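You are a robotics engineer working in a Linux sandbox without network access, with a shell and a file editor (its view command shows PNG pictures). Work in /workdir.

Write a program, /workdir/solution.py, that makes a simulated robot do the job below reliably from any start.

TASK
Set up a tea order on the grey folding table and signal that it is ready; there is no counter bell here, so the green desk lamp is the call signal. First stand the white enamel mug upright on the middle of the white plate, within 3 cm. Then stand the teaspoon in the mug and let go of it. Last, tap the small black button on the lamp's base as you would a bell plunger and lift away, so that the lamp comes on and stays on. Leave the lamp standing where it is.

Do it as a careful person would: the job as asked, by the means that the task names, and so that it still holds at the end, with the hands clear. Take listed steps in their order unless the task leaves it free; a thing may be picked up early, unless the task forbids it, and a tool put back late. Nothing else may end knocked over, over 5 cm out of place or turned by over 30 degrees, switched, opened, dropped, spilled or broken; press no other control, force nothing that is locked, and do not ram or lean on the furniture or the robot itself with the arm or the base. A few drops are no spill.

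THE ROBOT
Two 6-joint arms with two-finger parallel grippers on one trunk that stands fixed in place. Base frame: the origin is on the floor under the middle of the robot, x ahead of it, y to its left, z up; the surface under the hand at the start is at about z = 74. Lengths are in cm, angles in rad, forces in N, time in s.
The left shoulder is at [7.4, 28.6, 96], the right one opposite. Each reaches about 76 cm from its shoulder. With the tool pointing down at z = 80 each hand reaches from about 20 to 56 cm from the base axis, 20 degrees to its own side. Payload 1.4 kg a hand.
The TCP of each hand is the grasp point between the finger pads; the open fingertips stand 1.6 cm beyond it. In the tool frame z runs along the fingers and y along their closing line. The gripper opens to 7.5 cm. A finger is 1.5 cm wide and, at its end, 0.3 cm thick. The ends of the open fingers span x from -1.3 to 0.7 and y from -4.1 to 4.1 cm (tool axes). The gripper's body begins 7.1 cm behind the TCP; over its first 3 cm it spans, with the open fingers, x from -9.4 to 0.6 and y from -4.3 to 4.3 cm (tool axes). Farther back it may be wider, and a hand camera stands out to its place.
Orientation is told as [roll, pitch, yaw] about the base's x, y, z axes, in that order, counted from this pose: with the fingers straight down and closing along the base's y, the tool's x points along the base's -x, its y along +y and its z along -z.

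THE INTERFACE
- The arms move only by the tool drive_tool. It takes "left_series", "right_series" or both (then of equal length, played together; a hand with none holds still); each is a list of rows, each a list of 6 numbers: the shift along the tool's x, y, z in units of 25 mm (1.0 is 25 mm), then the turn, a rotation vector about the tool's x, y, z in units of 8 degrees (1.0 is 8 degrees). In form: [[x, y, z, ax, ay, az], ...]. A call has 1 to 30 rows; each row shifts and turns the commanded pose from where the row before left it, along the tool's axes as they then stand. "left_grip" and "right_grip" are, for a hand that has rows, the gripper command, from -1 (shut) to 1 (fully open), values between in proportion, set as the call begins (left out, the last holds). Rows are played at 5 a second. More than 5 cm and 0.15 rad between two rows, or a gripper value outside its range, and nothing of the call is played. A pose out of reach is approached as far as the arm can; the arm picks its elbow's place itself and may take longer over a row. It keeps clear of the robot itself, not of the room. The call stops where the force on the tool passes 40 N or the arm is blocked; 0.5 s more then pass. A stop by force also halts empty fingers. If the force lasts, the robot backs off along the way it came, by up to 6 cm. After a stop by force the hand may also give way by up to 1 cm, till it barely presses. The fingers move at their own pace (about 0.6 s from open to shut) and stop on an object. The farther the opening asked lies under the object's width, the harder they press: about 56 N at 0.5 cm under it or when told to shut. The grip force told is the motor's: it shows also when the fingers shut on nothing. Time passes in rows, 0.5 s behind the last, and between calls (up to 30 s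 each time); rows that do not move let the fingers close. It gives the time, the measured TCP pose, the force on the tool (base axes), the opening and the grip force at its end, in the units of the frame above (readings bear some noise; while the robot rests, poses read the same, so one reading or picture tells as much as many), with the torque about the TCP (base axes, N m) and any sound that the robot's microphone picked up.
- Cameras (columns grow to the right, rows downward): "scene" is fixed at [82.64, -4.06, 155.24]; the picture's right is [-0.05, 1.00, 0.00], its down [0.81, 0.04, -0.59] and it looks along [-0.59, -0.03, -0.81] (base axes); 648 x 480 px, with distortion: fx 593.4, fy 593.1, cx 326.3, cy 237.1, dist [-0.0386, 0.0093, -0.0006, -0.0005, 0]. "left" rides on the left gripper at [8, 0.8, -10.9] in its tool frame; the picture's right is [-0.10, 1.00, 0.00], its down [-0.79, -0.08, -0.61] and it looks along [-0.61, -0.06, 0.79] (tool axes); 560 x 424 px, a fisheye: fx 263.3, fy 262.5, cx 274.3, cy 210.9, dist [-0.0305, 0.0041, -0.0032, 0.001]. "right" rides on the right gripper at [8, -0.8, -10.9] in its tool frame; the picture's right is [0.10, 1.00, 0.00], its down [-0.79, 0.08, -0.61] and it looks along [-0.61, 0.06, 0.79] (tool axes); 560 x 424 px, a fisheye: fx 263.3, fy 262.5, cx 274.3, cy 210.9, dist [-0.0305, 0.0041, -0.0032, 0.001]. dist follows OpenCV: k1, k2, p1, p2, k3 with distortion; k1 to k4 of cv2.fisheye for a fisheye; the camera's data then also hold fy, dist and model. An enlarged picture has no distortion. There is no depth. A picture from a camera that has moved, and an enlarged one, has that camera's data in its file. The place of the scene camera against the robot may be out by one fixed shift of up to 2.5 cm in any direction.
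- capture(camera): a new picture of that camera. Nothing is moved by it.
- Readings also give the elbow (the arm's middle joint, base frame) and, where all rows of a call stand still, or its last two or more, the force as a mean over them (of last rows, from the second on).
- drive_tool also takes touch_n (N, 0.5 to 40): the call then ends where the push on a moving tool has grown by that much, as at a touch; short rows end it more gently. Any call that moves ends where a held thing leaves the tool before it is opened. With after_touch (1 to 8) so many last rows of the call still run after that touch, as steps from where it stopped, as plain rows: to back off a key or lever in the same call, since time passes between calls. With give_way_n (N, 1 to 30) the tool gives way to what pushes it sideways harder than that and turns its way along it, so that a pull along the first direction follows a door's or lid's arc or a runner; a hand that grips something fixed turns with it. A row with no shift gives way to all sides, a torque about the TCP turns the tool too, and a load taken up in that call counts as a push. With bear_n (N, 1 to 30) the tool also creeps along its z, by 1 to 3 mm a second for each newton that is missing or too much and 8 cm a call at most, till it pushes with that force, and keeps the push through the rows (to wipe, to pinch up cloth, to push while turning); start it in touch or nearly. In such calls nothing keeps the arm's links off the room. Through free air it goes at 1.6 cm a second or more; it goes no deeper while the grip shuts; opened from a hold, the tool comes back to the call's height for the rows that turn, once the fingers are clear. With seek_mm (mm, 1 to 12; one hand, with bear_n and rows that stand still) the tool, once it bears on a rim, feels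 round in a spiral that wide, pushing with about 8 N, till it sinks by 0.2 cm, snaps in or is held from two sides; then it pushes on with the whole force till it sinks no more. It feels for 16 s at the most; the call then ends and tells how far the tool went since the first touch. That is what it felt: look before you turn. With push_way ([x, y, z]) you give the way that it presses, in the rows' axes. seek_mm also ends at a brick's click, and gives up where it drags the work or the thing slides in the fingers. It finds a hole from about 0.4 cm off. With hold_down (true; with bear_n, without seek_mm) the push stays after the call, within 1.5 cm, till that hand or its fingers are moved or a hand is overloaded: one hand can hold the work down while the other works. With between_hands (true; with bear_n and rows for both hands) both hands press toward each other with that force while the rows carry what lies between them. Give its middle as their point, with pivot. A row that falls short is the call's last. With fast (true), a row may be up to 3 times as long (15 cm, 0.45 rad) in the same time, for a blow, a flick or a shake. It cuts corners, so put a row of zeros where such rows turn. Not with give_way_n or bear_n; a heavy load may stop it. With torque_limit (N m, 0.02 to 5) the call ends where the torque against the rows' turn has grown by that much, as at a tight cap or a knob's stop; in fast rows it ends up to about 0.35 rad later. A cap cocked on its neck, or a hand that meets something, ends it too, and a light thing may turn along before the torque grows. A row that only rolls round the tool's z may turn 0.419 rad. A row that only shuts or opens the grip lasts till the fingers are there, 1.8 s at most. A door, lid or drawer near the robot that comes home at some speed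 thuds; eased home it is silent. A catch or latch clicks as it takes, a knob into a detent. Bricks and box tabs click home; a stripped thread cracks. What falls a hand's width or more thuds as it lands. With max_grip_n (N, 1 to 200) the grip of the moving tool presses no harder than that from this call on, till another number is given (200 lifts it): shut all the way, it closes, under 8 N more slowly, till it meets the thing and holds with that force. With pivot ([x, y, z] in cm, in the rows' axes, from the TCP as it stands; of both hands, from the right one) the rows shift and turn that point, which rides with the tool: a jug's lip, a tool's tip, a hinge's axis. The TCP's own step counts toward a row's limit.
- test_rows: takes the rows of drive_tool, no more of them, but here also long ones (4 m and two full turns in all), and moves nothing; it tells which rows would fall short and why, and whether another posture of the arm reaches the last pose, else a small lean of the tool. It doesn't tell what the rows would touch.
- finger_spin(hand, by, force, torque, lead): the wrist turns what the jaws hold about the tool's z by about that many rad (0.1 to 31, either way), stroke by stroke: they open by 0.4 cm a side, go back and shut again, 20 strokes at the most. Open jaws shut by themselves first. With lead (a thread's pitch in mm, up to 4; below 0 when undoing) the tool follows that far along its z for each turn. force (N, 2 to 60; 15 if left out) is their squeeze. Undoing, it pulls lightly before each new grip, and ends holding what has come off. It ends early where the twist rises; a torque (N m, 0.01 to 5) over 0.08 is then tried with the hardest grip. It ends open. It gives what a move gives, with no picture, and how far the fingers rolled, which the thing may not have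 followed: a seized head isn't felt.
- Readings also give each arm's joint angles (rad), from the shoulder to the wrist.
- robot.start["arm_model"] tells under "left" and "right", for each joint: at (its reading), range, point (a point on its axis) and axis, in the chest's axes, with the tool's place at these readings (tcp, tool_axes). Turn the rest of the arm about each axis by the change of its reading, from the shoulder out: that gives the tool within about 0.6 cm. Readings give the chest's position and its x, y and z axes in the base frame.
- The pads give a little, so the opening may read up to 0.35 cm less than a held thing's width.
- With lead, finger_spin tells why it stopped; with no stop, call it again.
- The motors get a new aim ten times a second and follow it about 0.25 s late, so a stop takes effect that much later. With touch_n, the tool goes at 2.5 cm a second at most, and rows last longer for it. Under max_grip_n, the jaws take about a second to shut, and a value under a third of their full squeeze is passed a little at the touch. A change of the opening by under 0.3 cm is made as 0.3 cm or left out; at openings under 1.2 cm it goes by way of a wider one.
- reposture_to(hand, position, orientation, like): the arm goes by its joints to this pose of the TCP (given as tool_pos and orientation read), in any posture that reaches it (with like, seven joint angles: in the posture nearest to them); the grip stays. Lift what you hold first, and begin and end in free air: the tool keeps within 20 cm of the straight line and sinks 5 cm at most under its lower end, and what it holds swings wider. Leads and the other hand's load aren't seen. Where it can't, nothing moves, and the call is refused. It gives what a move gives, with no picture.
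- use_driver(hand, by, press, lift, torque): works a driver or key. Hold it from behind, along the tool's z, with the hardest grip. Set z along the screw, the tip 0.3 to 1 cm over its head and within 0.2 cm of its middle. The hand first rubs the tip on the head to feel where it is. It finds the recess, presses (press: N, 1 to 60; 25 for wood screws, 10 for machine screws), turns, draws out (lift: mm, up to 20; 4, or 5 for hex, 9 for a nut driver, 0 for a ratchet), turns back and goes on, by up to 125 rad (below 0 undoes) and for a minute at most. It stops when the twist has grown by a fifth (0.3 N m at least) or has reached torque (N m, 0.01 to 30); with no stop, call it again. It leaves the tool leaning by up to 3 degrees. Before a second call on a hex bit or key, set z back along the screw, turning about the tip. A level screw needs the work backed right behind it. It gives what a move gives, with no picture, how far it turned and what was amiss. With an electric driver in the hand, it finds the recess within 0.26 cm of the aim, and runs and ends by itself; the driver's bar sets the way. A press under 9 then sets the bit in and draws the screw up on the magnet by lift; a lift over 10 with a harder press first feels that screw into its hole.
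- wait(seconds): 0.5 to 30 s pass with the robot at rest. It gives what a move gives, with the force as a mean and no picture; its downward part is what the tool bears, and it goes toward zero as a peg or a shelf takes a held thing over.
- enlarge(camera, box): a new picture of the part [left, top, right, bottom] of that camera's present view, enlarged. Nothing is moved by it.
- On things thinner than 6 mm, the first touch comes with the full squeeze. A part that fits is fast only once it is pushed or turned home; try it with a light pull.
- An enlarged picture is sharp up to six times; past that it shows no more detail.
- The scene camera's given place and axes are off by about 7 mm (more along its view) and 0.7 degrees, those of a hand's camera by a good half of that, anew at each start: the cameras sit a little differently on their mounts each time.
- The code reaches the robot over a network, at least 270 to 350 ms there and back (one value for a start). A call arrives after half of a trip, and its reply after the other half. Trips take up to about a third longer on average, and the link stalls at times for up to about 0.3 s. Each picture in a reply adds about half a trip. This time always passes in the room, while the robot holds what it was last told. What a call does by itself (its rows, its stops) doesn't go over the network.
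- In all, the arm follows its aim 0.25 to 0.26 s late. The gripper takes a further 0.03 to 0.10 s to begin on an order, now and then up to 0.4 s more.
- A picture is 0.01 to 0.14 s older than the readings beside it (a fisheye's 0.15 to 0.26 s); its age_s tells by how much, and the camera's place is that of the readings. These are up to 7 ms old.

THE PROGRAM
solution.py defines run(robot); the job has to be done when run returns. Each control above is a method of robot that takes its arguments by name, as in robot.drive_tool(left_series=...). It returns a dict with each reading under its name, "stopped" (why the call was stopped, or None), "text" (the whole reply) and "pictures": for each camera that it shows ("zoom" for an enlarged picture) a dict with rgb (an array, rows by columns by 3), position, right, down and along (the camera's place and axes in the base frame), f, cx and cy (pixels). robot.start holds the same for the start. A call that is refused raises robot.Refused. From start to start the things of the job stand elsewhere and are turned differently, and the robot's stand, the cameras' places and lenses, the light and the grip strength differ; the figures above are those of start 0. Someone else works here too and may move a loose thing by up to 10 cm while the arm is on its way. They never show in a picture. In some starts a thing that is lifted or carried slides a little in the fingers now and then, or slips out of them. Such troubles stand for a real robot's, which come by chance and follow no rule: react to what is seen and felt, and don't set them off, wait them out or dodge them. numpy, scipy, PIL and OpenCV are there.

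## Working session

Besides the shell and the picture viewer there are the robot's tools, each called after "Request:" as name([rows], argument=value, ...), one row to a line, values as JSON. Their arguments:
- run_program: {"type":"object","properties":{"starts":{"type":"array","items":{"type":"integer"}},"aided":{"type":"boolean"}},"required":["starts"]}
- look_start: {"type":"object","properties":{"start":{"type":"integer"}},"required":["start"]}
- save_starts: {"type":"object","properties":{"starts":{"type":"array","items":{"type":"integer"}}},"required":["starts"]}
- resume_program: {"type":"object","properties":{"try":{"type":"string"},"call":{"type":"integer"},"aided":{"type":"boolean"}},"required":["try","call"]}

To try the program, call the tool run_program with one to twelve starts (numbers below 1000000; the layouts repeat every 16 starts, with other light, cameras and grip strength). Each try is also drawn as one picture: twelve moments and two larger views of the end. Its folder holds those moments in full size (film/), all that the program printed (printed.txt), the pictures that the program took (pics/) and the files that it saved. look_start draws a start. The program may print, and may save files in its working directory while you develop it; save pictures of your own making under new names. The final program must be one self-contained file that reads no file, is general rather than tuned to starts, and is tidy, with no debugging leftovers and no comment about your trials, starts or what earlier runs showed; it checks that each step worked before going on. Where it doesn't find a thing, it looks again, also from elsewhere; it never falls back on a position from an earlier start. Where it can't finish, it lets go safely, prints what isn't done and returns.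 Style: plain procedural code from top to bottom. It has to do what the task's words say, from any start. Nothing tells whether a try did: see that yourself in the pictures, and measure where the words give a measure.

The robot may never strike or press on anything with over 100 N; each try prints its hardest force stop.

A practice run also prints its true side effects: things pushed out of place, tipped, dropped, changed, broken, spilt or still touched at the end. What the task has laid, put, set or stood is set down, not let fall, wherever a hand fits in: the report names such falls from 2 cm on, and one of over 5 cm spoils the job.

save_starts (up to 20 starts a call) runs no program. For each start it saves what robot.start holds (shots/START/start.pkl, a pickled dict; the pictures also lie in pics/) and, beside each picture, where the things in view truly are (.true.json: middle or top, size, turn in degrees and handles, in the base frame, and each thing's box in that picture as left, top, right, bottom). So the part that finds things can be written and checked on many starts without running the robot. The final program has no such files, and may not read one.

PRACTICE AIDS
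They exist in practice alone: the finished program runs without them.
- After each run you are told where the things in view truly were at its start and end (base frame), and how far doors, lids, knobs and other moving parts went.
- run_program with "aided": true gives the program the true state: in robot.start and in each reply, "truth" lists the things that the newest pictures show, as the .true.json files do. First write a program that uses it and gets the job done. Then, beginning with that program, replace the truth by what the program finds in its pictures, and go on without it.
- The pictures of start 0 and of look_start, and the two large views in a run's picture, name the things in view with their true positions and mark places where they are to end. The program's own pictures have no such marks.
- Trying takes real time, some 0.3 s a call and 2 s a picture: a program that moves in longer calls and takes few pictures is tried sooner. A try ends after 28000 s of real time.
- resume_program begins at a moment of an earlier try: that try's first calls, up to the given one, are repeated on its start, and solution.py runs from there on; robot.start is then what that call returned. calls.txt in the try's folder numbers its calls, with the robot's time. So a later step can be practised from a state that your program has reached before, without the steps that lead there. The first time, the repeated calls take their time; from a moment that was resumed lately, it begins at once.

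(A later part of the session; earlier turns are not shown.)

```bash
cd /workdir && cat src/1_head.py src/2_arm.py
```

```text
"""Tea order: mug onto the plate, teaspoon into the mug, then tap the lamp on.

Lengths are in cm. A pose is [x, y, z, heading, pitch, roll] with angles in degrees;
a positive pitch leans the fingers toward the heading.
"""
from itertools import compress

import cv2
import numpy as np
from scipy.ndimage import maximum_filter1d
from scipy.optimize import least_squares
from scipy.spatial.distance import cdist
from scipy.spatial.transform import Rotation

UP = np.array([0.0, 0.0, 1.0])
TABLE = 74.0
WORK_AREA = np.array([45.0, 0.0, TABLE])

# The robot.
OTHER = {'left': 'right', 'right': 'left'}
SHOULDER = {'left': np.array([6.0, 30.0, 96.0]), 'right': np.array([6.0, -30.0, 96.0])}
TOOL_DOWN = np.diag([-1.0, 1.0, -1.0])
UPPER_ARM, FOREARM, WRIST_LINK = 26.4, 25.22, 7.38
WRIST_TO_TCP = np.array([4.33, 0.0, 16.7])
JOINT_MIN = np.array([-2.5, -1.5, 0.24, -1.536, -1.536, -2.059])
JOINT_MAX = np.array([2.5, 2.0, 3.054, 1.536, 1.536, 2.059])
HAND_WEIGHT_AT = np.array([-3.3, 0.0, -11.0])
CAMERA_IN_TOOL = np.array([8.0, 0.0, -10.9])
CLEAR_OF_FINGERS = np.array([-0.31, 0.0, 0.95])
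FARTHEST = 66.0
FINGERTIP = np.array([0.1, 0.0, 1.55])
FINGERTIP_EDGE = np.array([0.4, 0.0, 1.5])
FINGER_PAD = np.array([-0.3, 0.0, 0.3])
MARGIN = 3.0
FULL_OPENING = 7.5
EMPTY = 0.12
PRESSING_LEAD = 1.0
STILL = [0.0] * 6
REST = {'left': np.array([28.0, 40, 98, 0, 10, 0]), 'right': np.array([28.0, -46, 98, 0, 10, 0])}
# Poses from which each hand's camera takes in the table.
LOOKOUTS = {'right': [(32, -22, 96, 0, 8, 0), (40, -26, 94, 55, 15, 0), (39, -4, 95, -40, 13, 0), (30, -12, 92, 15, 28, 0)],
            'left': [(33, 16, 96, -10, 0, 0), (40, 20, 92, 10, 10, 0), (35, -3, 95, 22, 18, 0), (38, 14, 95, -55, 18, 0)]}
# Likely sizes of what is calibrated. For an arm: six joint offsets, the sag of two wrist joints, its height,
# and the shift and turn of its camera. For the scene camera: its shift and turn.
ARM_ERROR_SIZES = np.repeat([0.04, 0.001, 0.0025, 0.3, 0.35, 0.007], [6, 1, 1, 1, 3, 3])
ERROR_SIZES = {'left': ARM_ERROR_SIZES, 'right': ARM_ERROR_SIZES, 'scene': np.repeat([1.5, 0.015], 3)}
# Balls (x, y from the pad, z, radius) that fill one finger, tip first.
FINGER = [(-0.3, 0.15, 1.0, 0.6), (0.1, 0.4, -1.0, 0.6), (-1.2, 0.4, -1.0, 0.6), (0.0, 0.9, -3.0, 0.8),
          (-2.4, 0.7, -3.0, 0.7), (-0.2, 1.7, -5.0, 0.9), (-4.5, 0.9, -5.0, 0.8), (-0.2, 2.6, -6.8, 0.9),
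          (-4.5, 1.6, -6.8, 0.9), (-8.4, 1.1, -6.6, 0.9)]
FINGER_END_BALLS = 10
# Balls (x, y, z, radius) that fill the gripper's body, its motor and the camera on its bracket.
PALM = [(x, y, -8.4, 1.4) for x in (-8.3, -4.4, -0.5) for y in (-3.2, 0.0, 3.2)] + [
    (-8.3, 0, -11.0, 1.8), (-4.3, 0, -12.0, 3.2), (-4.3, 0, -15.5, 3.2),
    (2.0, 0, -13.0, 1.0), (5.0, 0, -12.4, 1.0), (8.6, 0, -11.7, 2.2)]

# The things: radius and height above the table of the rim by which each is seen.
RIM = {'plate': (10.0, 1.9), 'mug': (4.25, 7.75)}
LEAST_SHARE = {'plate': 0.45, 'mug': 0.6}
PLATE_FLOOR = 0.7
MUG_FLOOR = 0.5
MUG_FOOT = 3.7
SPOON_GRIP = -3.2
SPOON_OPENINGS = (3.0, 1.8)
SPOON_DIP = 10.5
SPOON_BOWL = 4.7
MUG_OPENING = 3.6
MIDDLE_TOWARD_HANDLE = 0.6
NEAR_MIDDLE, FAR_OFF_MIDDLE = 1.5, 2.1
CARRY_HEIGHT = 4.0
HANDLE_COST = 1.0
# Points (from the mug's axis, below its rim) along the outer part of its handle.
HANDLE = np.array([(5.4, 0.7), (6.2, 0.9), (6.9, 1.5), (7.3, 2.5), (7.1, 3.5), (6.5, 4.4)])
# The lamp in its own frame, as cones (from, to, radius, radius): foot, stem and neck, shade.
LAMP_FOOT = ((0, 0, 0), (0, 0, 2.2), 8.8, 8.3)
LAMP_NECK = [((0, 5.4, 0), (0, 5.4, 14), 1.2, 1.0), ((0, 5.6, 13.5), (0.8, 0.3, 20.8), 1.0, 1.0),
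             ((0.8, 0.5, 20.6), (2.2, -4.6, 24.6), 1.0, 1.0)]
LAMP_SHADE = [((2.3, -4.6, 29.2), (3.2, -8.2, 24.6), 2.5, 2.8), ((3.2, -8.2, 24.6), (3.7, -10.2, 22.0), 3.0, 4.4),
              ((3.7, -10.2, 22.0), (4.6, -13.5, 17.7), 4.4, 5.3)]
BUTTON_ON_LAMP = np.array([-5.0, 2.0, 2.3])
COLLAR_WIDTH = 2.2
CAP_HEIGHT = 0.55
HOVER = 3.0
LIT_SPOT = np.array([4.0, -20.0, 0.0])
# The teaspoon as it lies, from its middle toward the bowl: (place, height, half width).
SPOON = np.array([(-6.6, 0.15, 0.45), (-5.5, 0.2, 0.48), (-4.5, 0.3, 0.45), (-3.5, 0.45, 0.4), (-2.5, 0.6, 0.35),
                  (-1.5, 0.8, 0.3), (-0.5, 0.95, 0.25), (0.5, 1.15, 0.2), (1.5, 1.25, 0.2),
                  (3.2, 0.9, 1.1), (4.0, 0.8, 1.4), (4.8, 0.8, 1.45), (5.6, 0.8, 1.3), (6.3, 0.8, 0.95)])
BEYOND_SPOON = np.array([(-8.2, 0.1, 0.6), (-7.5, 0.1, 0.5), (7.5, 0.8, 0.6), (8.2, 0.8, 0.8)])
SPOON_HALF = 7.0
SPOON_MIDDLE = 0.7


class Setback(Exception):
    """A step did not go as planned."""


# ---------------------------------------------------------------- geometry

def turn(vector):
    return cv2.Rodrigues(np.asarray(vector, float))[0]


def unit(v):
    return v / np.linalg.norm(v, axis=-1, keepdims=True)


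def level(degrees):
    """Level unit vectors with these headings."""
    a = np.radians(degrees)
    return np.stack([np.cos(a), np.sin(a), np.zeros_like(a)], -1)


def heading_of(v):
    return np.degrees(np.arctan2(v[..., 1], v[..., 0]))


def wrap(degrees):
    return (degrees + 180.0) % 360.0 - 180.0


def grid(*ranges):
    """Every combination of the ranges, one to a row."""
    return np.stack(np.meshgrid(*ranges, indexing='ij'), -1).reshape(-1, len(ranges)).astype(float)


def axes_of(poses):
    angles = np.asarray(poses, float)[..., [4, 5, 3]] * [-1, 1, 1]
    return Rotation.from_euler('yxz', angles, degrees=True).as_matrix() @ TOOL_DOWN


def pose_of(P, R):
    pitch, roll, heading = Rotation.from_matrix(R @ TOOL_DOWN).as_euler('yxz', degrees=True)
    return np.r_[P, heading, -pitch, roll]


def read_pose(reading, hand):
    R = Rotation.from_euler('xyz', reading[hand + '_orientation']).as_matrix() @ TOOL_DOWN
    return pose_of(reading[hand + '_tool_pos'], R)


def poses_with(point_in_tool, place, heading, pitch, roll=0.0):
    """The poses that bring a point of the tool to a place."""
    angles = np.stack(np.broadcast_arrays(np.asarray(heading, float), pitch, roll), -1)
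    R = axes_of(np.concatenate([angles, angles], -1))
    return np.concatenate([place - np.einsum('...ij,...j->...i', R, point_in_tool), angles], -1)


def shifted(poses, by):
    poses = np.array(poses, float)
    poses[..., :3] += by
    return poses


def between(a, b, step=2.5, degrees=6.0):
    """Poses from just after a up to b."""
    n = np.ceil(max(np.linalg.norm(b[:3] - a[:3]) / step, np.linalg.norm(b[3:] - a[3:]) / degrees, 1))
    return np.linspace(a, b, int(n) + 1)[1:]


# ---------------------------------------------------------------- the arm and what it must keep clear of

def solve_arm(hand, P, R):
    """For tool places P and axes R: the room left to the joint limits, and each joint's axis and point."""
    root = SHOULDER[hand]
    wrist, z = P - R @ WRIST_TO_TCP, R[:, :, 2]
    swing = heading_of(wrist - root)
    out, side = level(swing), level(swing + 90)
    lean = np.arctan2((z * out).sum(1), -z[:, 2])
    along = np.sin(lean)[:, None] * out - np.cos(lean)[:, None] * UP
    front = np.cross(along, side)
    shoulder, knuckle = root + 2.0 * out, wrist - WRIST_LINK * along
    r, h = ((knuckle - shoulder) * out).sum(1), knuckle[:, 2] - root[2]
    bend = np.arccos(np.clip((r * r + h * h - UPPER_ARM ** 2 - FOREARM ** 2) / (2 * UPPER_ARM * FOREARM), -1, 1))
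    lift = np.arctan2(r, h) - np.arctan2(FOREARM * np.sin(bend), UPPER_ARM + FOREARM * np.cos(bend))
    elbow = shoulder + UPPER_ARM * (np.sin(lift)[:, None] * out + np.cos(lift)[:, None] * UP)
    q = np.c_[np.radians(swing), lift, bend + 0.24, np.pi - lean - lift - bend - 0.24,
              np.arcsin(np.clip((z * side).sum(1), -1, 1)),
              np.arctan2(-(R[:, :, 1] * front).sum(1), -(R[:, :, 0] * front).sum(1))]
    room = np.minimum(q - JOINT_MIN, JOINT_MAX - q)
    room[:, 2] = np.minimum(room[:, 2], (UPPER_ARM + FOREARM - np.hypot(r, h)) / 10)
    return (room.min(1), np.stack([UP + 0 * out, side, side, side, front, z], 1),
            np.stack([root + 0 * out, shoulder, elbow, knuckle, wrist, wrist], 1))


def joint_levers(hand, P, R):
    """How an offset in each joint, the wrist's sag under the hand and the arm's height shift and turn the tool."""
    _, axes, points = solve_arm(hand, P, R)
    levers = np.concatenate([np.cross(axes, P[:, None] - points), axes], 2)
    weight = np.cross((P + R @ HAND_WEIGHT_AT)[:, None] - points, -UP)
    sag = levers * (weight * axes).sum(2, keepdims=True)
    return np.concatenate([levers, sag[:, 3:5], np.broadcast_to([0, 0, 1, 0, 0, 0], (len(P), 1, 6))], 1)


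def arm_balls(hand, poses, opening, load=()):
    """Balls that fill the hand, its load and the forearm at each pose, their radii, and the joints' room."""
    P, R = poses[:, :3], axes_of(poses)
    room, axes, points = solve_arm(hand, P, R)
    own = np.array([(x, s * (opening / 2 + y), z, r) for x, y, z, r in FINGER for s in (-1, 1)] + PALM + list(load))
    links = [points[:, 2] + t * (points[:, 3] - points[:, 2]) for t in np.linspace(0, 1, 6)]
    links += [points[:, 4], points[:, 4] + 4.0 * axes[:, 4]]
    X = np.concatenate([P[:, None] + np.einsum('nij,bj->nbi', R, own[:, :3]), np.stack(links, 1)], 1)
    return X, np.r_[own[:, 3], np.full(len(links), 4.2)], room


def cone_gap(X, a, b, radius_a, radius_b):
    """How far points lie outside a solid cone with flat ends."""
    a, b = np.asarray(a, float), np.asarray(b, float)
    length = np.linalg.norm(b - a)
    s = (X - a) @ (b - a) / length
    radius = radius_a + (radius_b - radius_a) * np.clip(s / length, 0, 1)
    off, end = np.sqrt(np.maximum(((X - a) ** 2).sum(-1) - s * s, 0)) - radius, np.maximum(-s, s - length)
    return np.hypot(np.maximum(off, 0), np.maximum(end, 0)) + np.minimum(np.maximum(off, end), 0)


def lamp_point(lamp, point):
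    """A point of the lamp's own frame in the base frame; lamp is [x, y, heading]."""
    return np.array([lamp[0], lamp[1], TABLE]) + np.asarray(point) @ turn(np.radians(lamp[2]) * UP).T


def gaps_to_things(X, world):
    """The distance of points from each thing that is known."""
    gaps = {'table': X[..., 2] - TABLE,
            'trunk': np.minimum(np.hypot(np.maximum(X[..., 0] - 17.0, 0), np.maximum(X[..., 2] - 86.0, 0)),
                                np.hypot(X[..., 0] + 3.0, X[..., 1]) - 5.0)}
    if 'plate' in world:
        gaps['plate'] = cone_gap(X, world['plate'] - 2 * UP, world['plate'], 10.0, 10.0)
    if 'mug' in world:
        mug = world['mug']
        gaps['mug'] = cone_gap(X, mug - 8 * UP, mug + 0.2 * UP, 4.1, 4.3)
        if 'handle' in world:
            loop, across = mug + 5.2 * level(world['handle']) - 3 * UP, 0.7 * level(world['handle'] + 90)
            gaps['handle'] = cone_gap(X, loop - across, loop + across, 2.4, 2.4)
        if 'spoon stands' in world:
            gaps['spoon'] = cone_gap(X, mug, mug + 4.5 * UP, 4.5, 6.5)
    if 'lamp' in world:
        L = (X - lamp_point(world['lamp'], (0, 0, 0))) @ turn(np.radians(world['lamp'][2]) * UP)
        gaps['foot'] = cone_gap(L, *LAMP_FOOT)
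        gaps['lamp'] = np.min([cone_gap(L, *part) for part in LAMP_NECK + LAMP_SHADE], 0) - 1.0
    return gaps
```

```bash
cd /workdir && cat src/5_move.py src/6_survey.py
```

```text
# ---------------------------------------------------------------- moving

def where(job, hand):
    """The hand's true pose."""
    pose = read_pose(job['reading'], hand)
    off = job['errors'][hand][:9] @ joint_levers(hand, pose[None, :3], axes_of(pose[None]))[0]
    return pose_of(pose[:3] + off[:3], turn(off[3:]) @ axes_of(pose))


def opening_of(job, hand):
    return job['reading'][hand + '_opening']


def rows_through(job, hand, poses):
    """The rows that take a hand from where it is through true poses."""
    P, R = poses[:, :3], axes_of(poses)
    for _ in range(3):
        off = job['errors'][hand][:9] @ joint_levers(hand, P, R)
        P, R = poses[:, :3] - off[:, :3], Rotation.from_rotvec(-off[:, 3:]).as_matrix() @ axes_of(poses)
    now = read_pose(job['reading'], hand)
    P, R = np.vstack([now[:3], P]), np.concatenate([axes_of(now)[None], R])
    shifts = np.einsum('nij,ni->nj', R[:-1], np.diff(P, axis=0))
    turns = Rotation.from_matrix(R[:-1].transpose(0, 2, 1) @ R[1:]).as_rotvec(degrees=True)
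    return np.c_[shifts / 2.5, turns / 8].tolist()


def play(job, hand, rows, opening=None, **options):
    """Play rows, with the fingers at an opening if one is given. Tells why they were stopped, if they were."""
    if opening is not None:
        options[hand + '_grip'] = float(2 * opening / FULL_OPENING - 1)
    for i in range(0, len(rows), 30):
        job['reading'] = job['robot'].drive_tool(**{hand + '_series': rows[i:i + 30]}, **options)
        if job['reading']['stopped'] or 'out of reach' in job['reading']['text']:
            note('short', hand, job['reading']['text'].split('as the arm can:')[-1][:70]) if not job['reading']['stopped'] else 0
            break
    return job['reading']['stopped']


def chain(hand, stops, step=2.5):
    """Poses along straight legs from the first stop through the others, turning the way that the wrist can."""
    stops = np.array(stops, float)
    ahead = heading_from_shoulder(hand, stops[:, :3])
    stops[:, 3] = ahead + wrap(stops[:, 3] - ahead)
    return np.vstack([between(a, b, step) for a, b in zip(stops, stops[1:])])


def move(job, hand, *stops, step=2.5, **options):
    """Go straight from stop to stop. If the other arm is in the way, it goes back toward its rest."""
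    other = OTHER[hand]
    for _ in range(5):
        poses = chain(hand, [where(job, hand), *stops], step)
        stopped = play(job, hand, rows_through(job, hand, poses) + [STILL], **options)
        if 'meet the other arm' not in job['reading']['text']:
            break
        stops = poses[np.linalg.norm(wrap(poses - where(job, hand)) / [1, 1, 1, 2, 2, 2], axis=1).argmin():]
        back = chain(other, clear_way(job, other, where(job, other), REST[other], opening_of(job, other)))
        play(job, other, rows_through(job, other, back[:3]) + [STILL])
    return stopped


def short_of(job, hand, goal):
    return np.linalg.norm(where(job, hand)[:3] - goal[:3])


def set_fingers(job, hand, opening):
    play(job, hand, [STILL] * 4, opening)


def settle(job, hand, goal, within=0.15):
    """Take up what the soft joints have left short of a pose."""
    for _ in range(3):
        if short_of(job, hand, goal) > within:
            move(job, hand, goal)


def ease_to(job, hand, goal, force):
    """Go gently to a pose. Gives how far short of it something keeps the hand.

    Friction can feel like a touch or hold the soft joints still, so the hand counts as held only when it has
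    stopped twice without gain or its command has run well ahead of it; that lead is then taken back.
    """
    lead, halts = np.zeros(3), 0
    for _ in range(8):
        before = short_of(job, hand, goal)
        stopped = move(job, hand, goal, step=1.0, touch_n=force)
        short = short_of(job, hand, goal)
        if short < 0.3:
            return short
        lead = np.zeros(3) if stopped else lead + (goal - where(job, hand))[:3]
        halts += bool(stopped) and short > before - 0.15
        if halts == 2 or np.linalg.norm(lead) > 3.0:
            break
    note('held', short, lead, halts)
    move(job, hand, shifted(where(job, hand), -0.7 * lead))
    return short


def gap_to_arm(job, hand, X, planned=()):
    """The distance of points from an arm, as it stands and in any poses planned for it."""
    balls, radii, _ = arm_balls(hand, np.array([where(job, hand), *planned]), opening_of(job, hand))
    gaps = cdist(X.reshape(-1, 3), balls.reshape(-1, 3)) - np.tile(radii, len(balls))
    return gaps.min(1).reshape(X.shape[:-1])


def gaps_along(job, hand, poses, opening, load=(), touching=(), others=()):
    """For each thing and pose: the gap to the arm and its load. The finger ends may touch the things named.

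    The last two entries stand for the other arm, which needs a wide berth, and for the joints' limits.
    """
    X, radii, room = arm_balls(hand, poses, opening, load)
    gaps = gaps_to_things(X, job['world'])
    for name in set(touching) & set(gaps):
        gaps[name][:, :FINGER_END_BALLS] = np.inf
    to_arm = (gap_to_arm(job, OTHER[hand], X, others) - radii).min(1)
    return np.array([(gap - radii).min(1) for gap in gaps.values()] + [0.4 * to_arm, 40 * (room - 0.04)])


def tightness(job, hand, poses, opening, touching=()):
    """A cost for each pose that grows as its gaps close."""
    gaps = gaps_along(job, hand, poses, opening, touching=touching)
    return (0.12 * np.maximum(MARGIN - gaps, 0) ** 2 + 20 * np.maximum(0.3 - gaps, 0)).sum(0)


def with_other_at_rest(job, hand):
    """The job as it will stand once the other hand has gone to its rest."""
    other = OTHER[hand]
    return dict(job, reading={**job['reading'], other + '_tool_pos': REST[other][:3], other + '_orientation': [0, 0, 0]})


def clear_way(job, hand, start, goal, width):
    """The stops of the shortest way between two poses that keeps clear of things and within the joints' range."""
    detours = grid([0, -6, -12, 6], [0, -8, 8], [0, 5, 10, 16])[1:]
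    ways = [[start, goal]] + [[start, shifted((start + goal) / 2, by), goal] for by in detours]
    ways += [[start, shifted(start, by), shifted(goal, by), goal] for by in detours]
    ways += [[start, shifted(end, by), goal] for by in detours for end in (start, goal)]
    ways.sort(key=lambda way: np.linalg.norm(np.diff(way, axis=0)[:, :3], axis=1).sum())
    best, least = None, np.inf
    for way in ways:
        poses = np.vstack([start, chain(hand, way, 2.0)])
        gaps = gaps_along(job, hand, poses, width, job['load'][hand])
        ends = gaps[:, [0, -1], None]
        leaving = np.minimum(ends - 0.3 + 0.25 * cdist(poses[[0, -1], :3], poses[:, :3]), 1.0)
        wanted = np.maximum(ends - 0.2 * np.abs(ends) - 0.1, leaving).min(1)
        short = (np.minimum(wanted, MARGIN) - gaps).max()
        if short < least:
            best, least = way, short
        if least <= 0:
            break
    if least > 1.0:
        raise Setback('the %s hand has no clear way' % hand)
    return best


def travel(job, hand, goal, opening=None):
    """Go to a pose by a clear way, and set the fingers only once the hand is there."""
    way = clear_way(job, hand, where(job, hand), goal, max(opening_of(job, hand), opening or 0))
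    stopped = move(job, hand, *way[1:])
    if stopped or short_of(job, hand, goal) > 4.0:
        raise Setback('the %s hand did not arrive: %s' % (hand, stopped or 'out of reach'))
    if opening is not None and abs(opening - opening_of(job, hand)) > 0.3:
        set_fingers(job, hand, opening)


def take(job, camera):
    raw = job['robot'].capture(camera=camera)['pictures'][camera]
    return corrected(prepare(raw, camera, job['reading']), job['errors'])


def look_at(job, hand, target, distance, heading, pitch, others=()):
    """Take a picture of a place from the viewpoint most like the one asked for that leaves the other arm its poses."""
    tries = grid([0, 5, 10, 16], np.arange(-60, 61, 15), np.arange(-20, 31, 10))
    in_tool = CAMERA_IN_TOOL + (distance + tries[:, :1]) * CLEAR_OF_FINGERS
    poses = poses_with(in_tool, target, heading + tries[:, 1], pitch + tries[:, 2])
    cameras = poses[:, :3] + axes_of(poses) @ CAMERA_IN_TOOL
    rays = target + np.linspace(0.25, 1, 8)[:, None, None] * (cameras - target)
    sight = dict(gaps_to_things(rays, job['world']), arm=gap_to_arm(job, OTHER[hand], rays))
    hidden = np.min([sight[name].min(0) for name in ('lamp', 'trunk', 'mug', 'arm') if name in sight], 0) < 2.0
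    clear = gaps_along(job, hand, poses, opening_of(job, hand), others=others).min(0)
    cost = np.abs(tries) @ [0.15, 0.03, 0.07] + 3 * hidden + 4 * np.maximum(3.5 - clear, 0)
    note('watch', tries[cost.argmin()], cost.min(), clear[cost.argmin()]) if len(others) else 0
    travel(job, hand, poses[cost.argmin()], 0.0)
    return take(job, hand)


def heading_from_shoulder(hand, place):
    return heading_of(place - SHOULDER[hand])


def feel_down(job, hand, goal, beyond, step=0.4):
    """Sink to a pose, and at most some way beyond it, until the hand presses lightly on something.

    Gives how far the command has run ahead of the hand.
    """
    if ease_to(job, hand, shifted(goal, 0.8 * UP), 22) > 1.0:
        return 0.0
    lead = 0.0
    while lead < PRESSING_LEAD and where(job, hand)[2] > goal[2] - beyond:
        height = where(job, hand)[2] - step
        if play(job, hand, rows_through(job, hand, np.r_[goal[:2], height, goal[3:]][None])):
            return 0.0
        lead += where(job, hand)[2] - height
    return lead


def drawn_back(poses, by):
    """The poses moved back along the fingers."""
    return shifted(poses, -by * axes_of(poses)[..., 2])


def let_go(job, hand, opening, back):
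    job['load'][hand] = []
    set_fingers(job, hand, opening)
    move(job, hand, drawn_back(where(job, hand), back), step=1.2)
# ---------------------------------------------------------------- finding things

def note_marks(job):
    """Bring the places of the plate, the mug and the button up to date with their landmarks."""
    heights = {'plate': RIM['plate'][1], 'mug': RIM['mug'][1], 'button': BUTTON_ON_LAMP[2]}
    for kind, mark in job['mark'].items():
        job['world'][kind] = np.r_[job['marks'][mark], TABLE + heights[kind]]


def place_lamp(job, pics):
    """Find the lamp, and expect the button at its place on the foot. Tells whether the lamp was found."""
    lamp = find_lamp(pics)
    if lamp is not None:
        job['world'].update(lamp=lamp, button=lamp_point(lamp, BUTTON_ON_LAMP))
        job['mark'].pop('button', None)
    return lamp is not None


def sight_button(job, pic, reach):
    spot = find_button(pic, job['world']['button'], reach)
    if spot is not None:
        if 'button' not in job['mark']:
            job['mark']['button'] = new_mark(job, spot)
        add_point_sight(job, pic, job['mark']['button'], (0, 0, spot[2]), project(pic, spot))
    return spot is not None


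def first_bearings(job, pics):
    """Find the plate and the mug in each picture by itself, and calibrate roughly on them."""
    job['sights'] = []
    for kind in RIM:
        found = []
        for pic in pics:
            start = vote_for_rim(pic, kind, standing_rim(kind, (50, 0))[:3], 34)
            rim, shares, edges = fit_rim([pic], kind, np.r_[start, 0, 0], np.array([3, 3, 2, 0.08, 0.08]))
            if shares[0] > 0.6:
                found.append((start, pic, edges[0]))
        if not found:
            raise Setback('the %s is not in sight' % kind)
        places = np.array([place for place, _, _ in found])
        near = cdist(places, places) < 7
        agreed = near[near.sum(1).argmax()]
        job['mark'][kind] = new_mark(job, places[agreed].mean(0))
        for _, pic, edges in compress(found, agreed):
            add_rim_sight(job, pic, job['mark'][kind], kind, edges)
    calibrate(job, 'soft_l1')
    note_marks(job)


def survey(job):
    """Look over the table with both hands, place the things and calibrate arms and cameras."""
    start = job['robot'].start
    pics = [prepare(raw, camera, start) for camera, raw in start['pictures'].items()]
    place_lamp(job, pics)
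    for aside in (0.0, 8.0, -8.0):
        for hand, lookouts in LOOKOUTS.items():
            travel(job, OTHER[hand], REST[OTHER[hand]])
            pics.append(take(job, 'scene'))
            poses = shifted(lookouts, [0, aside, 0])
            for i, pose in enumerate(poses[gaps_along(job, hand, poses, FULL_OPENING).min(0) > 1.0]):
                travel(job, hand, pose, FULL_OPENING if i == 0 else 0.0)
                pics.append(take(job, hand))
        try:
            return bearings(job, pics)
        except Setback as setback:
            print('Looking again:', setback)
    raise Setback('the things are not all to be seen')


def bearings(job, pics):
    world = job['world']
    first_bearings(job, pics)
    pics = [corrected(pic, job['errors']) for pic in pics]
    if not place_lamp(job, pics):
        raise Setback('the lamp is not in sight')
    job['sights'] = []
    for pic in pics:
        for kind in RIM:
            rim, shares, edges = fit_rim([pic], kind, standing_rim(kind, world[kind]), np.array([1, 1, 0.7, 0.05, 0.05]))
            if shares[0] > 0.45:
                add_rim_sight(job, pic, job['mark'][kind], kind, edges[0])
        sight_button(job, pic, 3.5)
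        if pic.get('opening', 0) > 7:
            add_fingertip_sights(job, pic)
    calibrate(job)
    note_marks(job)
    job['pics'] = pics


def search_rim(pics, kind, expected, leeway, reach):
    """Fit a rim where it is expected or, failing that, wherever it shows within reach. Gives None if it does not."""
    fits = [fit_rim(pics, kind, expected, leeway)]
    if fits[0][1].max() < 0.7:
        fits += [fit_rim(pics, kind, np.r_[vote_for_rim(pic, kind, expected[:3], reach), 0, 0], leeway) for pic in pics]
    best = max(fits, key=lambda fit: np.linalg.norm(fit[1]))
    as_expected = np.linalg.norm(best[0][:3] - expected[:3]) < 1.2
    note(kind, 'rim', best[0] - expected, best[1]) if best[1].max() < 0.6 or not as_expected else 0
    return best if np.linalg.norm(best[1]) > (0.42 if as_expected else LEAST_SHARE[kind]) else None


def relocate(job, kind, pics, reach=13):
    """Find the standing plate or mug anew, and let the pictures improve the calibration. Gives its rim or None."""
    world = job['world']
    found = search_rim(pics, kind, np.r_[world[kind], 0, 0], np.array([2, 2, 0.7, 0.08, 0.08]), reach)
    if found is None:
        return None
    rim, shares, edges = found
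    if kind == 'mug' and off_plate_middle(world, rim) < 14:
        job['mark'].pop(kind, None)
        world[kind] = rim[:3]
        return rim
    if kind not in job['mark'] or np.linalg.norm(rim[:2] - world[kind][:2]) > 1.0:
        job['mark'][kind] = new_mark(job, rim)
    for pic, share, edge in zip(pics, shares, edges):
        if share > 0.45:
            add_rim_sight(job, pic, job['mark'][kind], kind, edge)
    calibrate(job)
    note_marks(job)
    return standing_rim(kind, world[kind])


def off_plate_middle(world, place):
    return np.linalg.norm(place[..., :2] - world['plate'][:2], axis=-1)


def recorrected(job, pics):
    return [corrected(pic, job['errors']) for pic in pics]


def all_views(job):
    return [take(job, camera) for camera in ('left', 'right', 'scene')]
```

```bash
cd /workdir && cat src/8_spoon.py
```

```text
# ---------------------------------------------------------------- step 2: the teaspoon into the mug

def look_for_spoon(job, hand, target, distance, reach):
    """Look at a place from two sides. Gives the likeliest spoon, on the table or the plate, and how well each view shows it."""
    world, heading = job['world'], heading_from_shoulder(hand, target)
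    pics = [look_at(job, hand, target, distance, heading + turned, 0) for turned in (25, -20)]
    spoon, scores = find_spoon(pics, np.r_[target[:2], TABLE + SPOON_MIDDLE], reach)
    note('spoon', spoon, scores)
    if off_plate_middle(world, target) < reach + 10:
        higher, higher_scores = find_spoon(pics, world['plate'], 11)
        note('spoon on plate', higher, higher_scores)
        better = off_plate_middle(world, spoon) < 9.5 or higher_scores.sum() > scores.sum()
        if better and off_plate_middle(world, higher) < 9.5:
            return higher, higher_scores
    return spoon, scores


def inspect_spoon(job, hand):
    """Look at the lying spoon from close by; if it is not there, search round the plate and then farther off."""
    world = job['world']
    last, plate = world['spoon'][:3], world['plate']
    for target, distance, reach in ((last, 22, 14), (plate, 26, 18), (last, 36, 26), ((last + plate) / 2, 42, 36)):
        spoon, scores = look_for_spoon(job, hand, target, distance, reach)
        if scores.max() > 0.25 and (distance > 22 or np.linalg.norm(spoon[:2] - target[:2]) > 6):
            spoon, scores = look_for_spoon(job, hand, spoon[:3], 22, 9)
        if scores.min() > 0.2 and scores.sum() > 0.62:
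            world['spoon'] = spoon
            return
    raise Setback('the teaspoon is not to be seen')


def spoon_grips(spoon):
    """Poses that pinch the lying spoon's handle with the fingers slanted toward its bowl, and how awkward each is."""
    along, slant, flip = grid(np.arange(-2, 4), np.arange(-25, 51, 5), [0, 1]).T
    place = spoon[:3] + (SPOON_GRIP + along[:, None]) * level(spoon[3]) - SPOON_MIDDLE * UP
    poses = poses_with(FINGERTIP, place, wrap(spoon[3] + 180 * flip), slant * (1 - 2 * flip))
    return poses, np.abs(slant - 25) / 20 + np.interp(along, [-2, 0, 3], [3, 0, 3])


def spoon_in_tool(pose, centre, along, face):
    R = axes_of(pose)
    return (centre - pose[:3]) @ R, along @ R, face @ R


def poses_in_mug(job, hand, hold, headings):
    """Poses that stand a spoon, held in this way, bowl down in the mug, and how awkward each is."""
    centre, along, _ = hold
    heading, lean, raised = grid(headings, np.arange(10, 41, 5), [0.3, 1.5]).T
    slant = np.degrees(np.arctan2(-along[0], along[2]))
    tip, way = centre + SPOON_HALF * along, np.sign(slant)
    length = np.linalg.norm(tip - FINGERTIP)
    depth = np.minimum(RIM['mug'][1] - MUG_FLOOR - raised, length * np.cos(np.radians(lean)) - 1.5)
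    place = job['world']['mug'] + (way * lean / 20)[:, None] * level(heading) - depth[:, None] * UP
    poses = poses_with(tip, place, heading, way * lean - slant)
    cost = np.abs(lean - 22) / 12 + 1.5 * (raised - 0.3)
    for p in (poses, shifted(poses, SPOON_DIP * UP), drawn_back(poses, 5.0)):
        cost += tightness(job, hand, p, 2.0)
    return poses, cost


def choose_spoon_grip(job, hand):
    """The grip from which this hand can best go on to stand the spoon in the mug: its cost, pose and opening."""
    job = with_other_at_rest(job, hand)
    spoon, best = job['world']['spoon'], (30.0, None, None)
    on_plate = spoon[2] > TABLE + SPOON_MIDDLE + 0.1
    for opening in SPOON_OPENINGS:
        grips, cost = spoon_grips(spoon)
        cost += 2 * (SPOON_OPENINGS[0] - opening)
        from_rim = off_plate_middle(job['world'], grips[:, :3] + axes_of(grips) @ FINGERTIP) - RIM['plate'][0]
        cost += 30 * on_plate * (np.abs(from_rim) < opening / 2 + 1.0)
        for poses in (grips, shifted(grips, 4.0 * UP)):
            cost += tightness(job, hand, poses, opening, touching=('table', 'plate') if on_plate else ('table',))
        for i in np.argsort(cost):
            if cost[i] < best[0]:
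                hold = spoon_in_tool(grips[i], spoon[:3], level(spoon[3]), UP)
                total = cost[i] + poses_in_mug(job, hand, hold, np.arange(-170, 171, 10))[1].min()
                best = min(best, (total, grips[i], opening), key=lambda choice: choice[0])
    return best


def hold_spoon(job, hand, hold):
    job['hold'] = hold
    job['load'][hand] = [(*(hold[0] + place * hold[1]), 1.2) for place in (2.0, 4.0, 6.0)]


def slide_spoon_clear(job, hand):
    """Set the shut fingertips in the bowl of a spoon that lies too tight for a grip, and draw it toward free table."""
    world = job['world']
    bowl = world['spoon'][:3] + SPOON_BOWL * level(world['spoon'][3]) - 0.4 * UP
    ways = 6.0 * level(np.arange(0, 360, 20))
    to_plate, to_lamp, to_home = cdist([world['plate'][:2], world['lamp'][:2], job['spoon home'][:2]], (bowl + ways)[:, :2])
    way = ways[(np.minimum(np.minimum(to_plate, to_lamp), 17) - 0.5 * to_home).argmax()]
    poses = poses_with(FINGERTIP, bowl, *grid(np.arange(-90, 91, 15), [0, 15]).T)
    pose = poses[tightness(job, hand, poses, 0.0, touching=('table',)).argmin()]
    note('slide', pose, way)
    travel(job, hand, shifted(pose, 4.0 * UP), 0.0)
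    settle(job, hand, shifted(pose, 2.0 * UP), 0.3)
    feel_down(job, hand, pose, 1.8)
    move(job, hand, shifted(where(job, hand), way), step=0.6)
    move(job, hand, shifted(where(job, hand), 6.0 * UP))


def grasp_spoon(job, hand, grip, opening):
    travel(job, hand, shifted(grip, 4.0 * UP), opening)
    seen = job['world']['spoon']
    spoon, scores = refine_spoon([take(job, hand)], seen)
    note('near spoon', spoon, spoon - seen, scores)
    if scores[0] < 0.3:
        raise Setback('the teaspoon is no longer where it was')
    turned = spoon[3] - seen[3]
    grip = np.r_[spoon[:3] + turn(np.radians(turned) * UP) @ (grip[:3] - seen[:3]), grip[3] + turned, grip[4:]]
    settle(job, hand, shifted(grip, 2.0 * UP), 0.2)
    lead = feel_down(job, hand, grip, 1.8)
    set_fingers(job, hand, 0.0)
    note('gripped', lead, grip, where(job, hand), opening_of(job, hand))
    if opening_of(job, hand) > 1.2:
        let_go(job, hand, opening, 6.0)
        raise Setback('the fingers shut on something thicker than the teaspoon')
    job['picked'] = pose = where(job, hand)
    hold_spoon(job, hand, spoon_in_tool(np.r_[pose[:2], grip[2], pose[3:]], spoon[:3], level(spoon[3]), UP))
    check_still_held(job, hand, 'teaspoon', move(job, hand, shifted(pose, (4.0 + lead) * UP), step=1.0))
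    note('lifted', opening_of(job, hand))


def check_spoon_hold(job, hand, pic):
    """Measure in a side view how the spoon sits in the hand; it may have slid along or swung about the fingers."""
    pose = where(job, hand)
    P, R = pose[:3], axes_of(pose)
    centre, along, face = job['hold']
    tries = grid(np.arange(-2, 3.1, 0.5), np.arange(-1.5, 1.51, 0.03), np.arange(-1, 1.1, 0.25))
    swing = Rotation.from_rotvec(tries[:, 1:2] * [0, 1, 0])
    holds = np.array([FINGERTIP + swing.apply(centre - FINGERTIP + tries[:, :1] * along + tries[:, 2:] * face),
                      swing.apply(along), swing.apply(face)])
    scores, plain = spoon_scores([pic], P + holds[0] @ R.T, holds[1] @ R.T, holds[2] @ R.T)
    scores = scores[0] * (0.7 + 0.3 * plain[0])
    best = (scores - np.abs(tries) @ [0.02, 0.12, 0.03]).argmax()
    note('spoon hold', tries[best], scores[best], plain[0, best], np.percentile(scores, [90, 99]), opening_of(job, hand))
    if scores[best] > 0.35:
        hold_spoon(job, hand, tuple(holds[:, best]))


def aim_spoon(job, hand):
    """Bring the spoon over the mug while the other hand watches. Gives the pose at which to let go."""
    watcher = OTHER[hand]
    poses, cost = poses_in_mug(job, hand, job['hold'], np.arange(-170, 171, 10))
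    goal = poses[(cost + np.abs(poses[:, 3] - where(job, hand)[3]) / 200).argmin()]
    travel(job, hand, shifted(goal, SPOON_DIP * UP))
    natural = heading_from_shoulder(watcher, job['world']['mug'])
    side = natural + (goal[3] - natural) % 180 - 90
    look_at(job, watcher, job['world']['mug'] + 8.5 * UP, 28, side, 25, [goal, drawn_back(goal, 5.0)])
    for _ in range(4):
        check_still_held(job, hand, 'teaspoon', move(job, hand, shifted(goal, SPOON_DIP * UP)))
        pics = all_views(job)
        if relocate(job, 'mug', pics) is None or mug_off_middle(job['world']) > FAR_OFF_MIDDLE:
            raise Setback('the mug is not where it was stood')
        check_spoon_hold(job, hand, next(pic for pic in pics if pic['camera'] == watcher))
        poses, cost = poses_in_mug(job, hand, job['hold'], goal[3] + np.arange(-30, 31, 10))
        goal = poses[(cost + np.abs(poses[:, 3:5] - goal[3:5]).sum(1) / 20).argmin()]
        note('above', shifted(goal, SPOON_DIP * UP), where(job, hand), cost.min())
        if (np.abs(wrap(shifted(goal, SPOON_DIP * UP) - where(job, hand))) < [1.2, 1.2, 1.5, 4, 4, 4]).all():
            break
    return goal


def put_spoon_in(job, hand):
    """Lower the spoon into the mug and let go; if it meets the rim, lift it and aim again."""
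    for _ in range(3):
        goal = aim_spoon(job, hand)
        check_still_held(job, hand, 'teaspoon', move(job, hand, shifted(goal, (SPOON_DIP - 1.5) * UP)))
        if ease_to(job, hand, goal, 12) < 3.0:
            note('down', goal, where(job, hand))
            let_go(job, hand, 2.4, 5.0)
            return
        note('not down', goal, where(job, hand))
        move(job, hand, shifted(goal, SPOON_DIP * UP))
    raise Setback('the teaspoon does not go into the mug')


def lay_spoon_back(job, hand):
    """Lay a spoon that is still held down where it was taken; one that has slipped out lies somewhere on the way."""
    if opening_of(job, hand) > EMPTY:
        travel(job, OTHER[hand], REST[OTHER[hand]])
        travel(job, hand, shifted(job['picked'], 5.0 * UP))
        feel_down(job, hand, job['picked'], 0.4)
        let_go(job, hand, 2.4, 5.0)
    else:
        job['load'][hand] = []
        job['world']['spoon'][:2] = (job['world']['spoon'][:2] + where(job, hand)[:2]) / 2


def spoon_stands(job, hand):
    """Look into the mug from several sides, and tell whether the spoon stands in it."""
    world, pics = job['world'], []
    world['spoon stands'] = True
    travel(job, OTHER[hand], REST[OTHER[hand]])
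    for turned in (-15, 35, 10, -45):
        pics.append(look_at(job, hand, world['mug'], 24, heading_from_shoulder(hand, world['mug']) + turned, 0))
        if len(pics) > 1 and relocate(job, 'mug', pics[-2:]) is not None:
            shows = standing_spoon_shows(pics[-2:], world['mug'])
            note('spoon shows', shows)
            if shows > 0.28:
                relocate(job, 'plate', pics[-2:])
                return True
    del world['spoon stands']
    return False


def move_spoon(job, hand):
    """Take the spoon to the mug, or draw it clear if it lies too tight. Tells whether it was taken."""
    cost, grip, opening = choose_spoon_grip(job, hand)
    note('spoon grip', cost, grip, opening)
    if cost > 12:
        slide_spoon_clear(job, hand)
        return False
    grasp_spoon(job, hand, grip, opening)
    put_spoon_in(job, hand)
    return True


def hand_for_spoon(job, favoured=None):
    place = job['world']['spoon'][:3]
    costs = {hand: choose_spoon_grip(job, hand)[0] + np.linalg.norm(place - SHOULDER[hand]) / 100 for hand in REST}
    return min(REST, key=lambda hand: costs[hand] - 1.5 * (hand == favoured))


def stand_spoon_in_mug(job):
    world = job['world']
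    world['spoon'] = find_spoon(recorrected(job, job['pics']), WORK_AREA + SPOON_MIDDLE * UP, 36)[0]
    job['spoon home'] = world['spoon'].copy()
    for _ in range(12):
        hand = hand_for_spoon(job)
        try:
            travel(job, OTHER[hand], REST[OTHER[hand]])
            inspect_spoon(job, hand)
            if hand_for_spoon(job, hand) != hand or not move_spoon(job, hand):
                continue
        except Setback as setback:
            print('Trying the teaspoon again:', setback)
            if job['load'][hand]:
                lay_spoon_back(job, hand)
        stands = spoon_stands(job, OTHER[hand])
        if mug_off_middle(world) > FAR_OFF_MIDDLE:
            world.pop('spoon stands', None)
            stand_mug_on_plate(job)
            stands = stands and spoon_stands(job, OTHER[hand])
        if stands:
            return
    raise Setback('the teaspoon does not stand in the mug')
```

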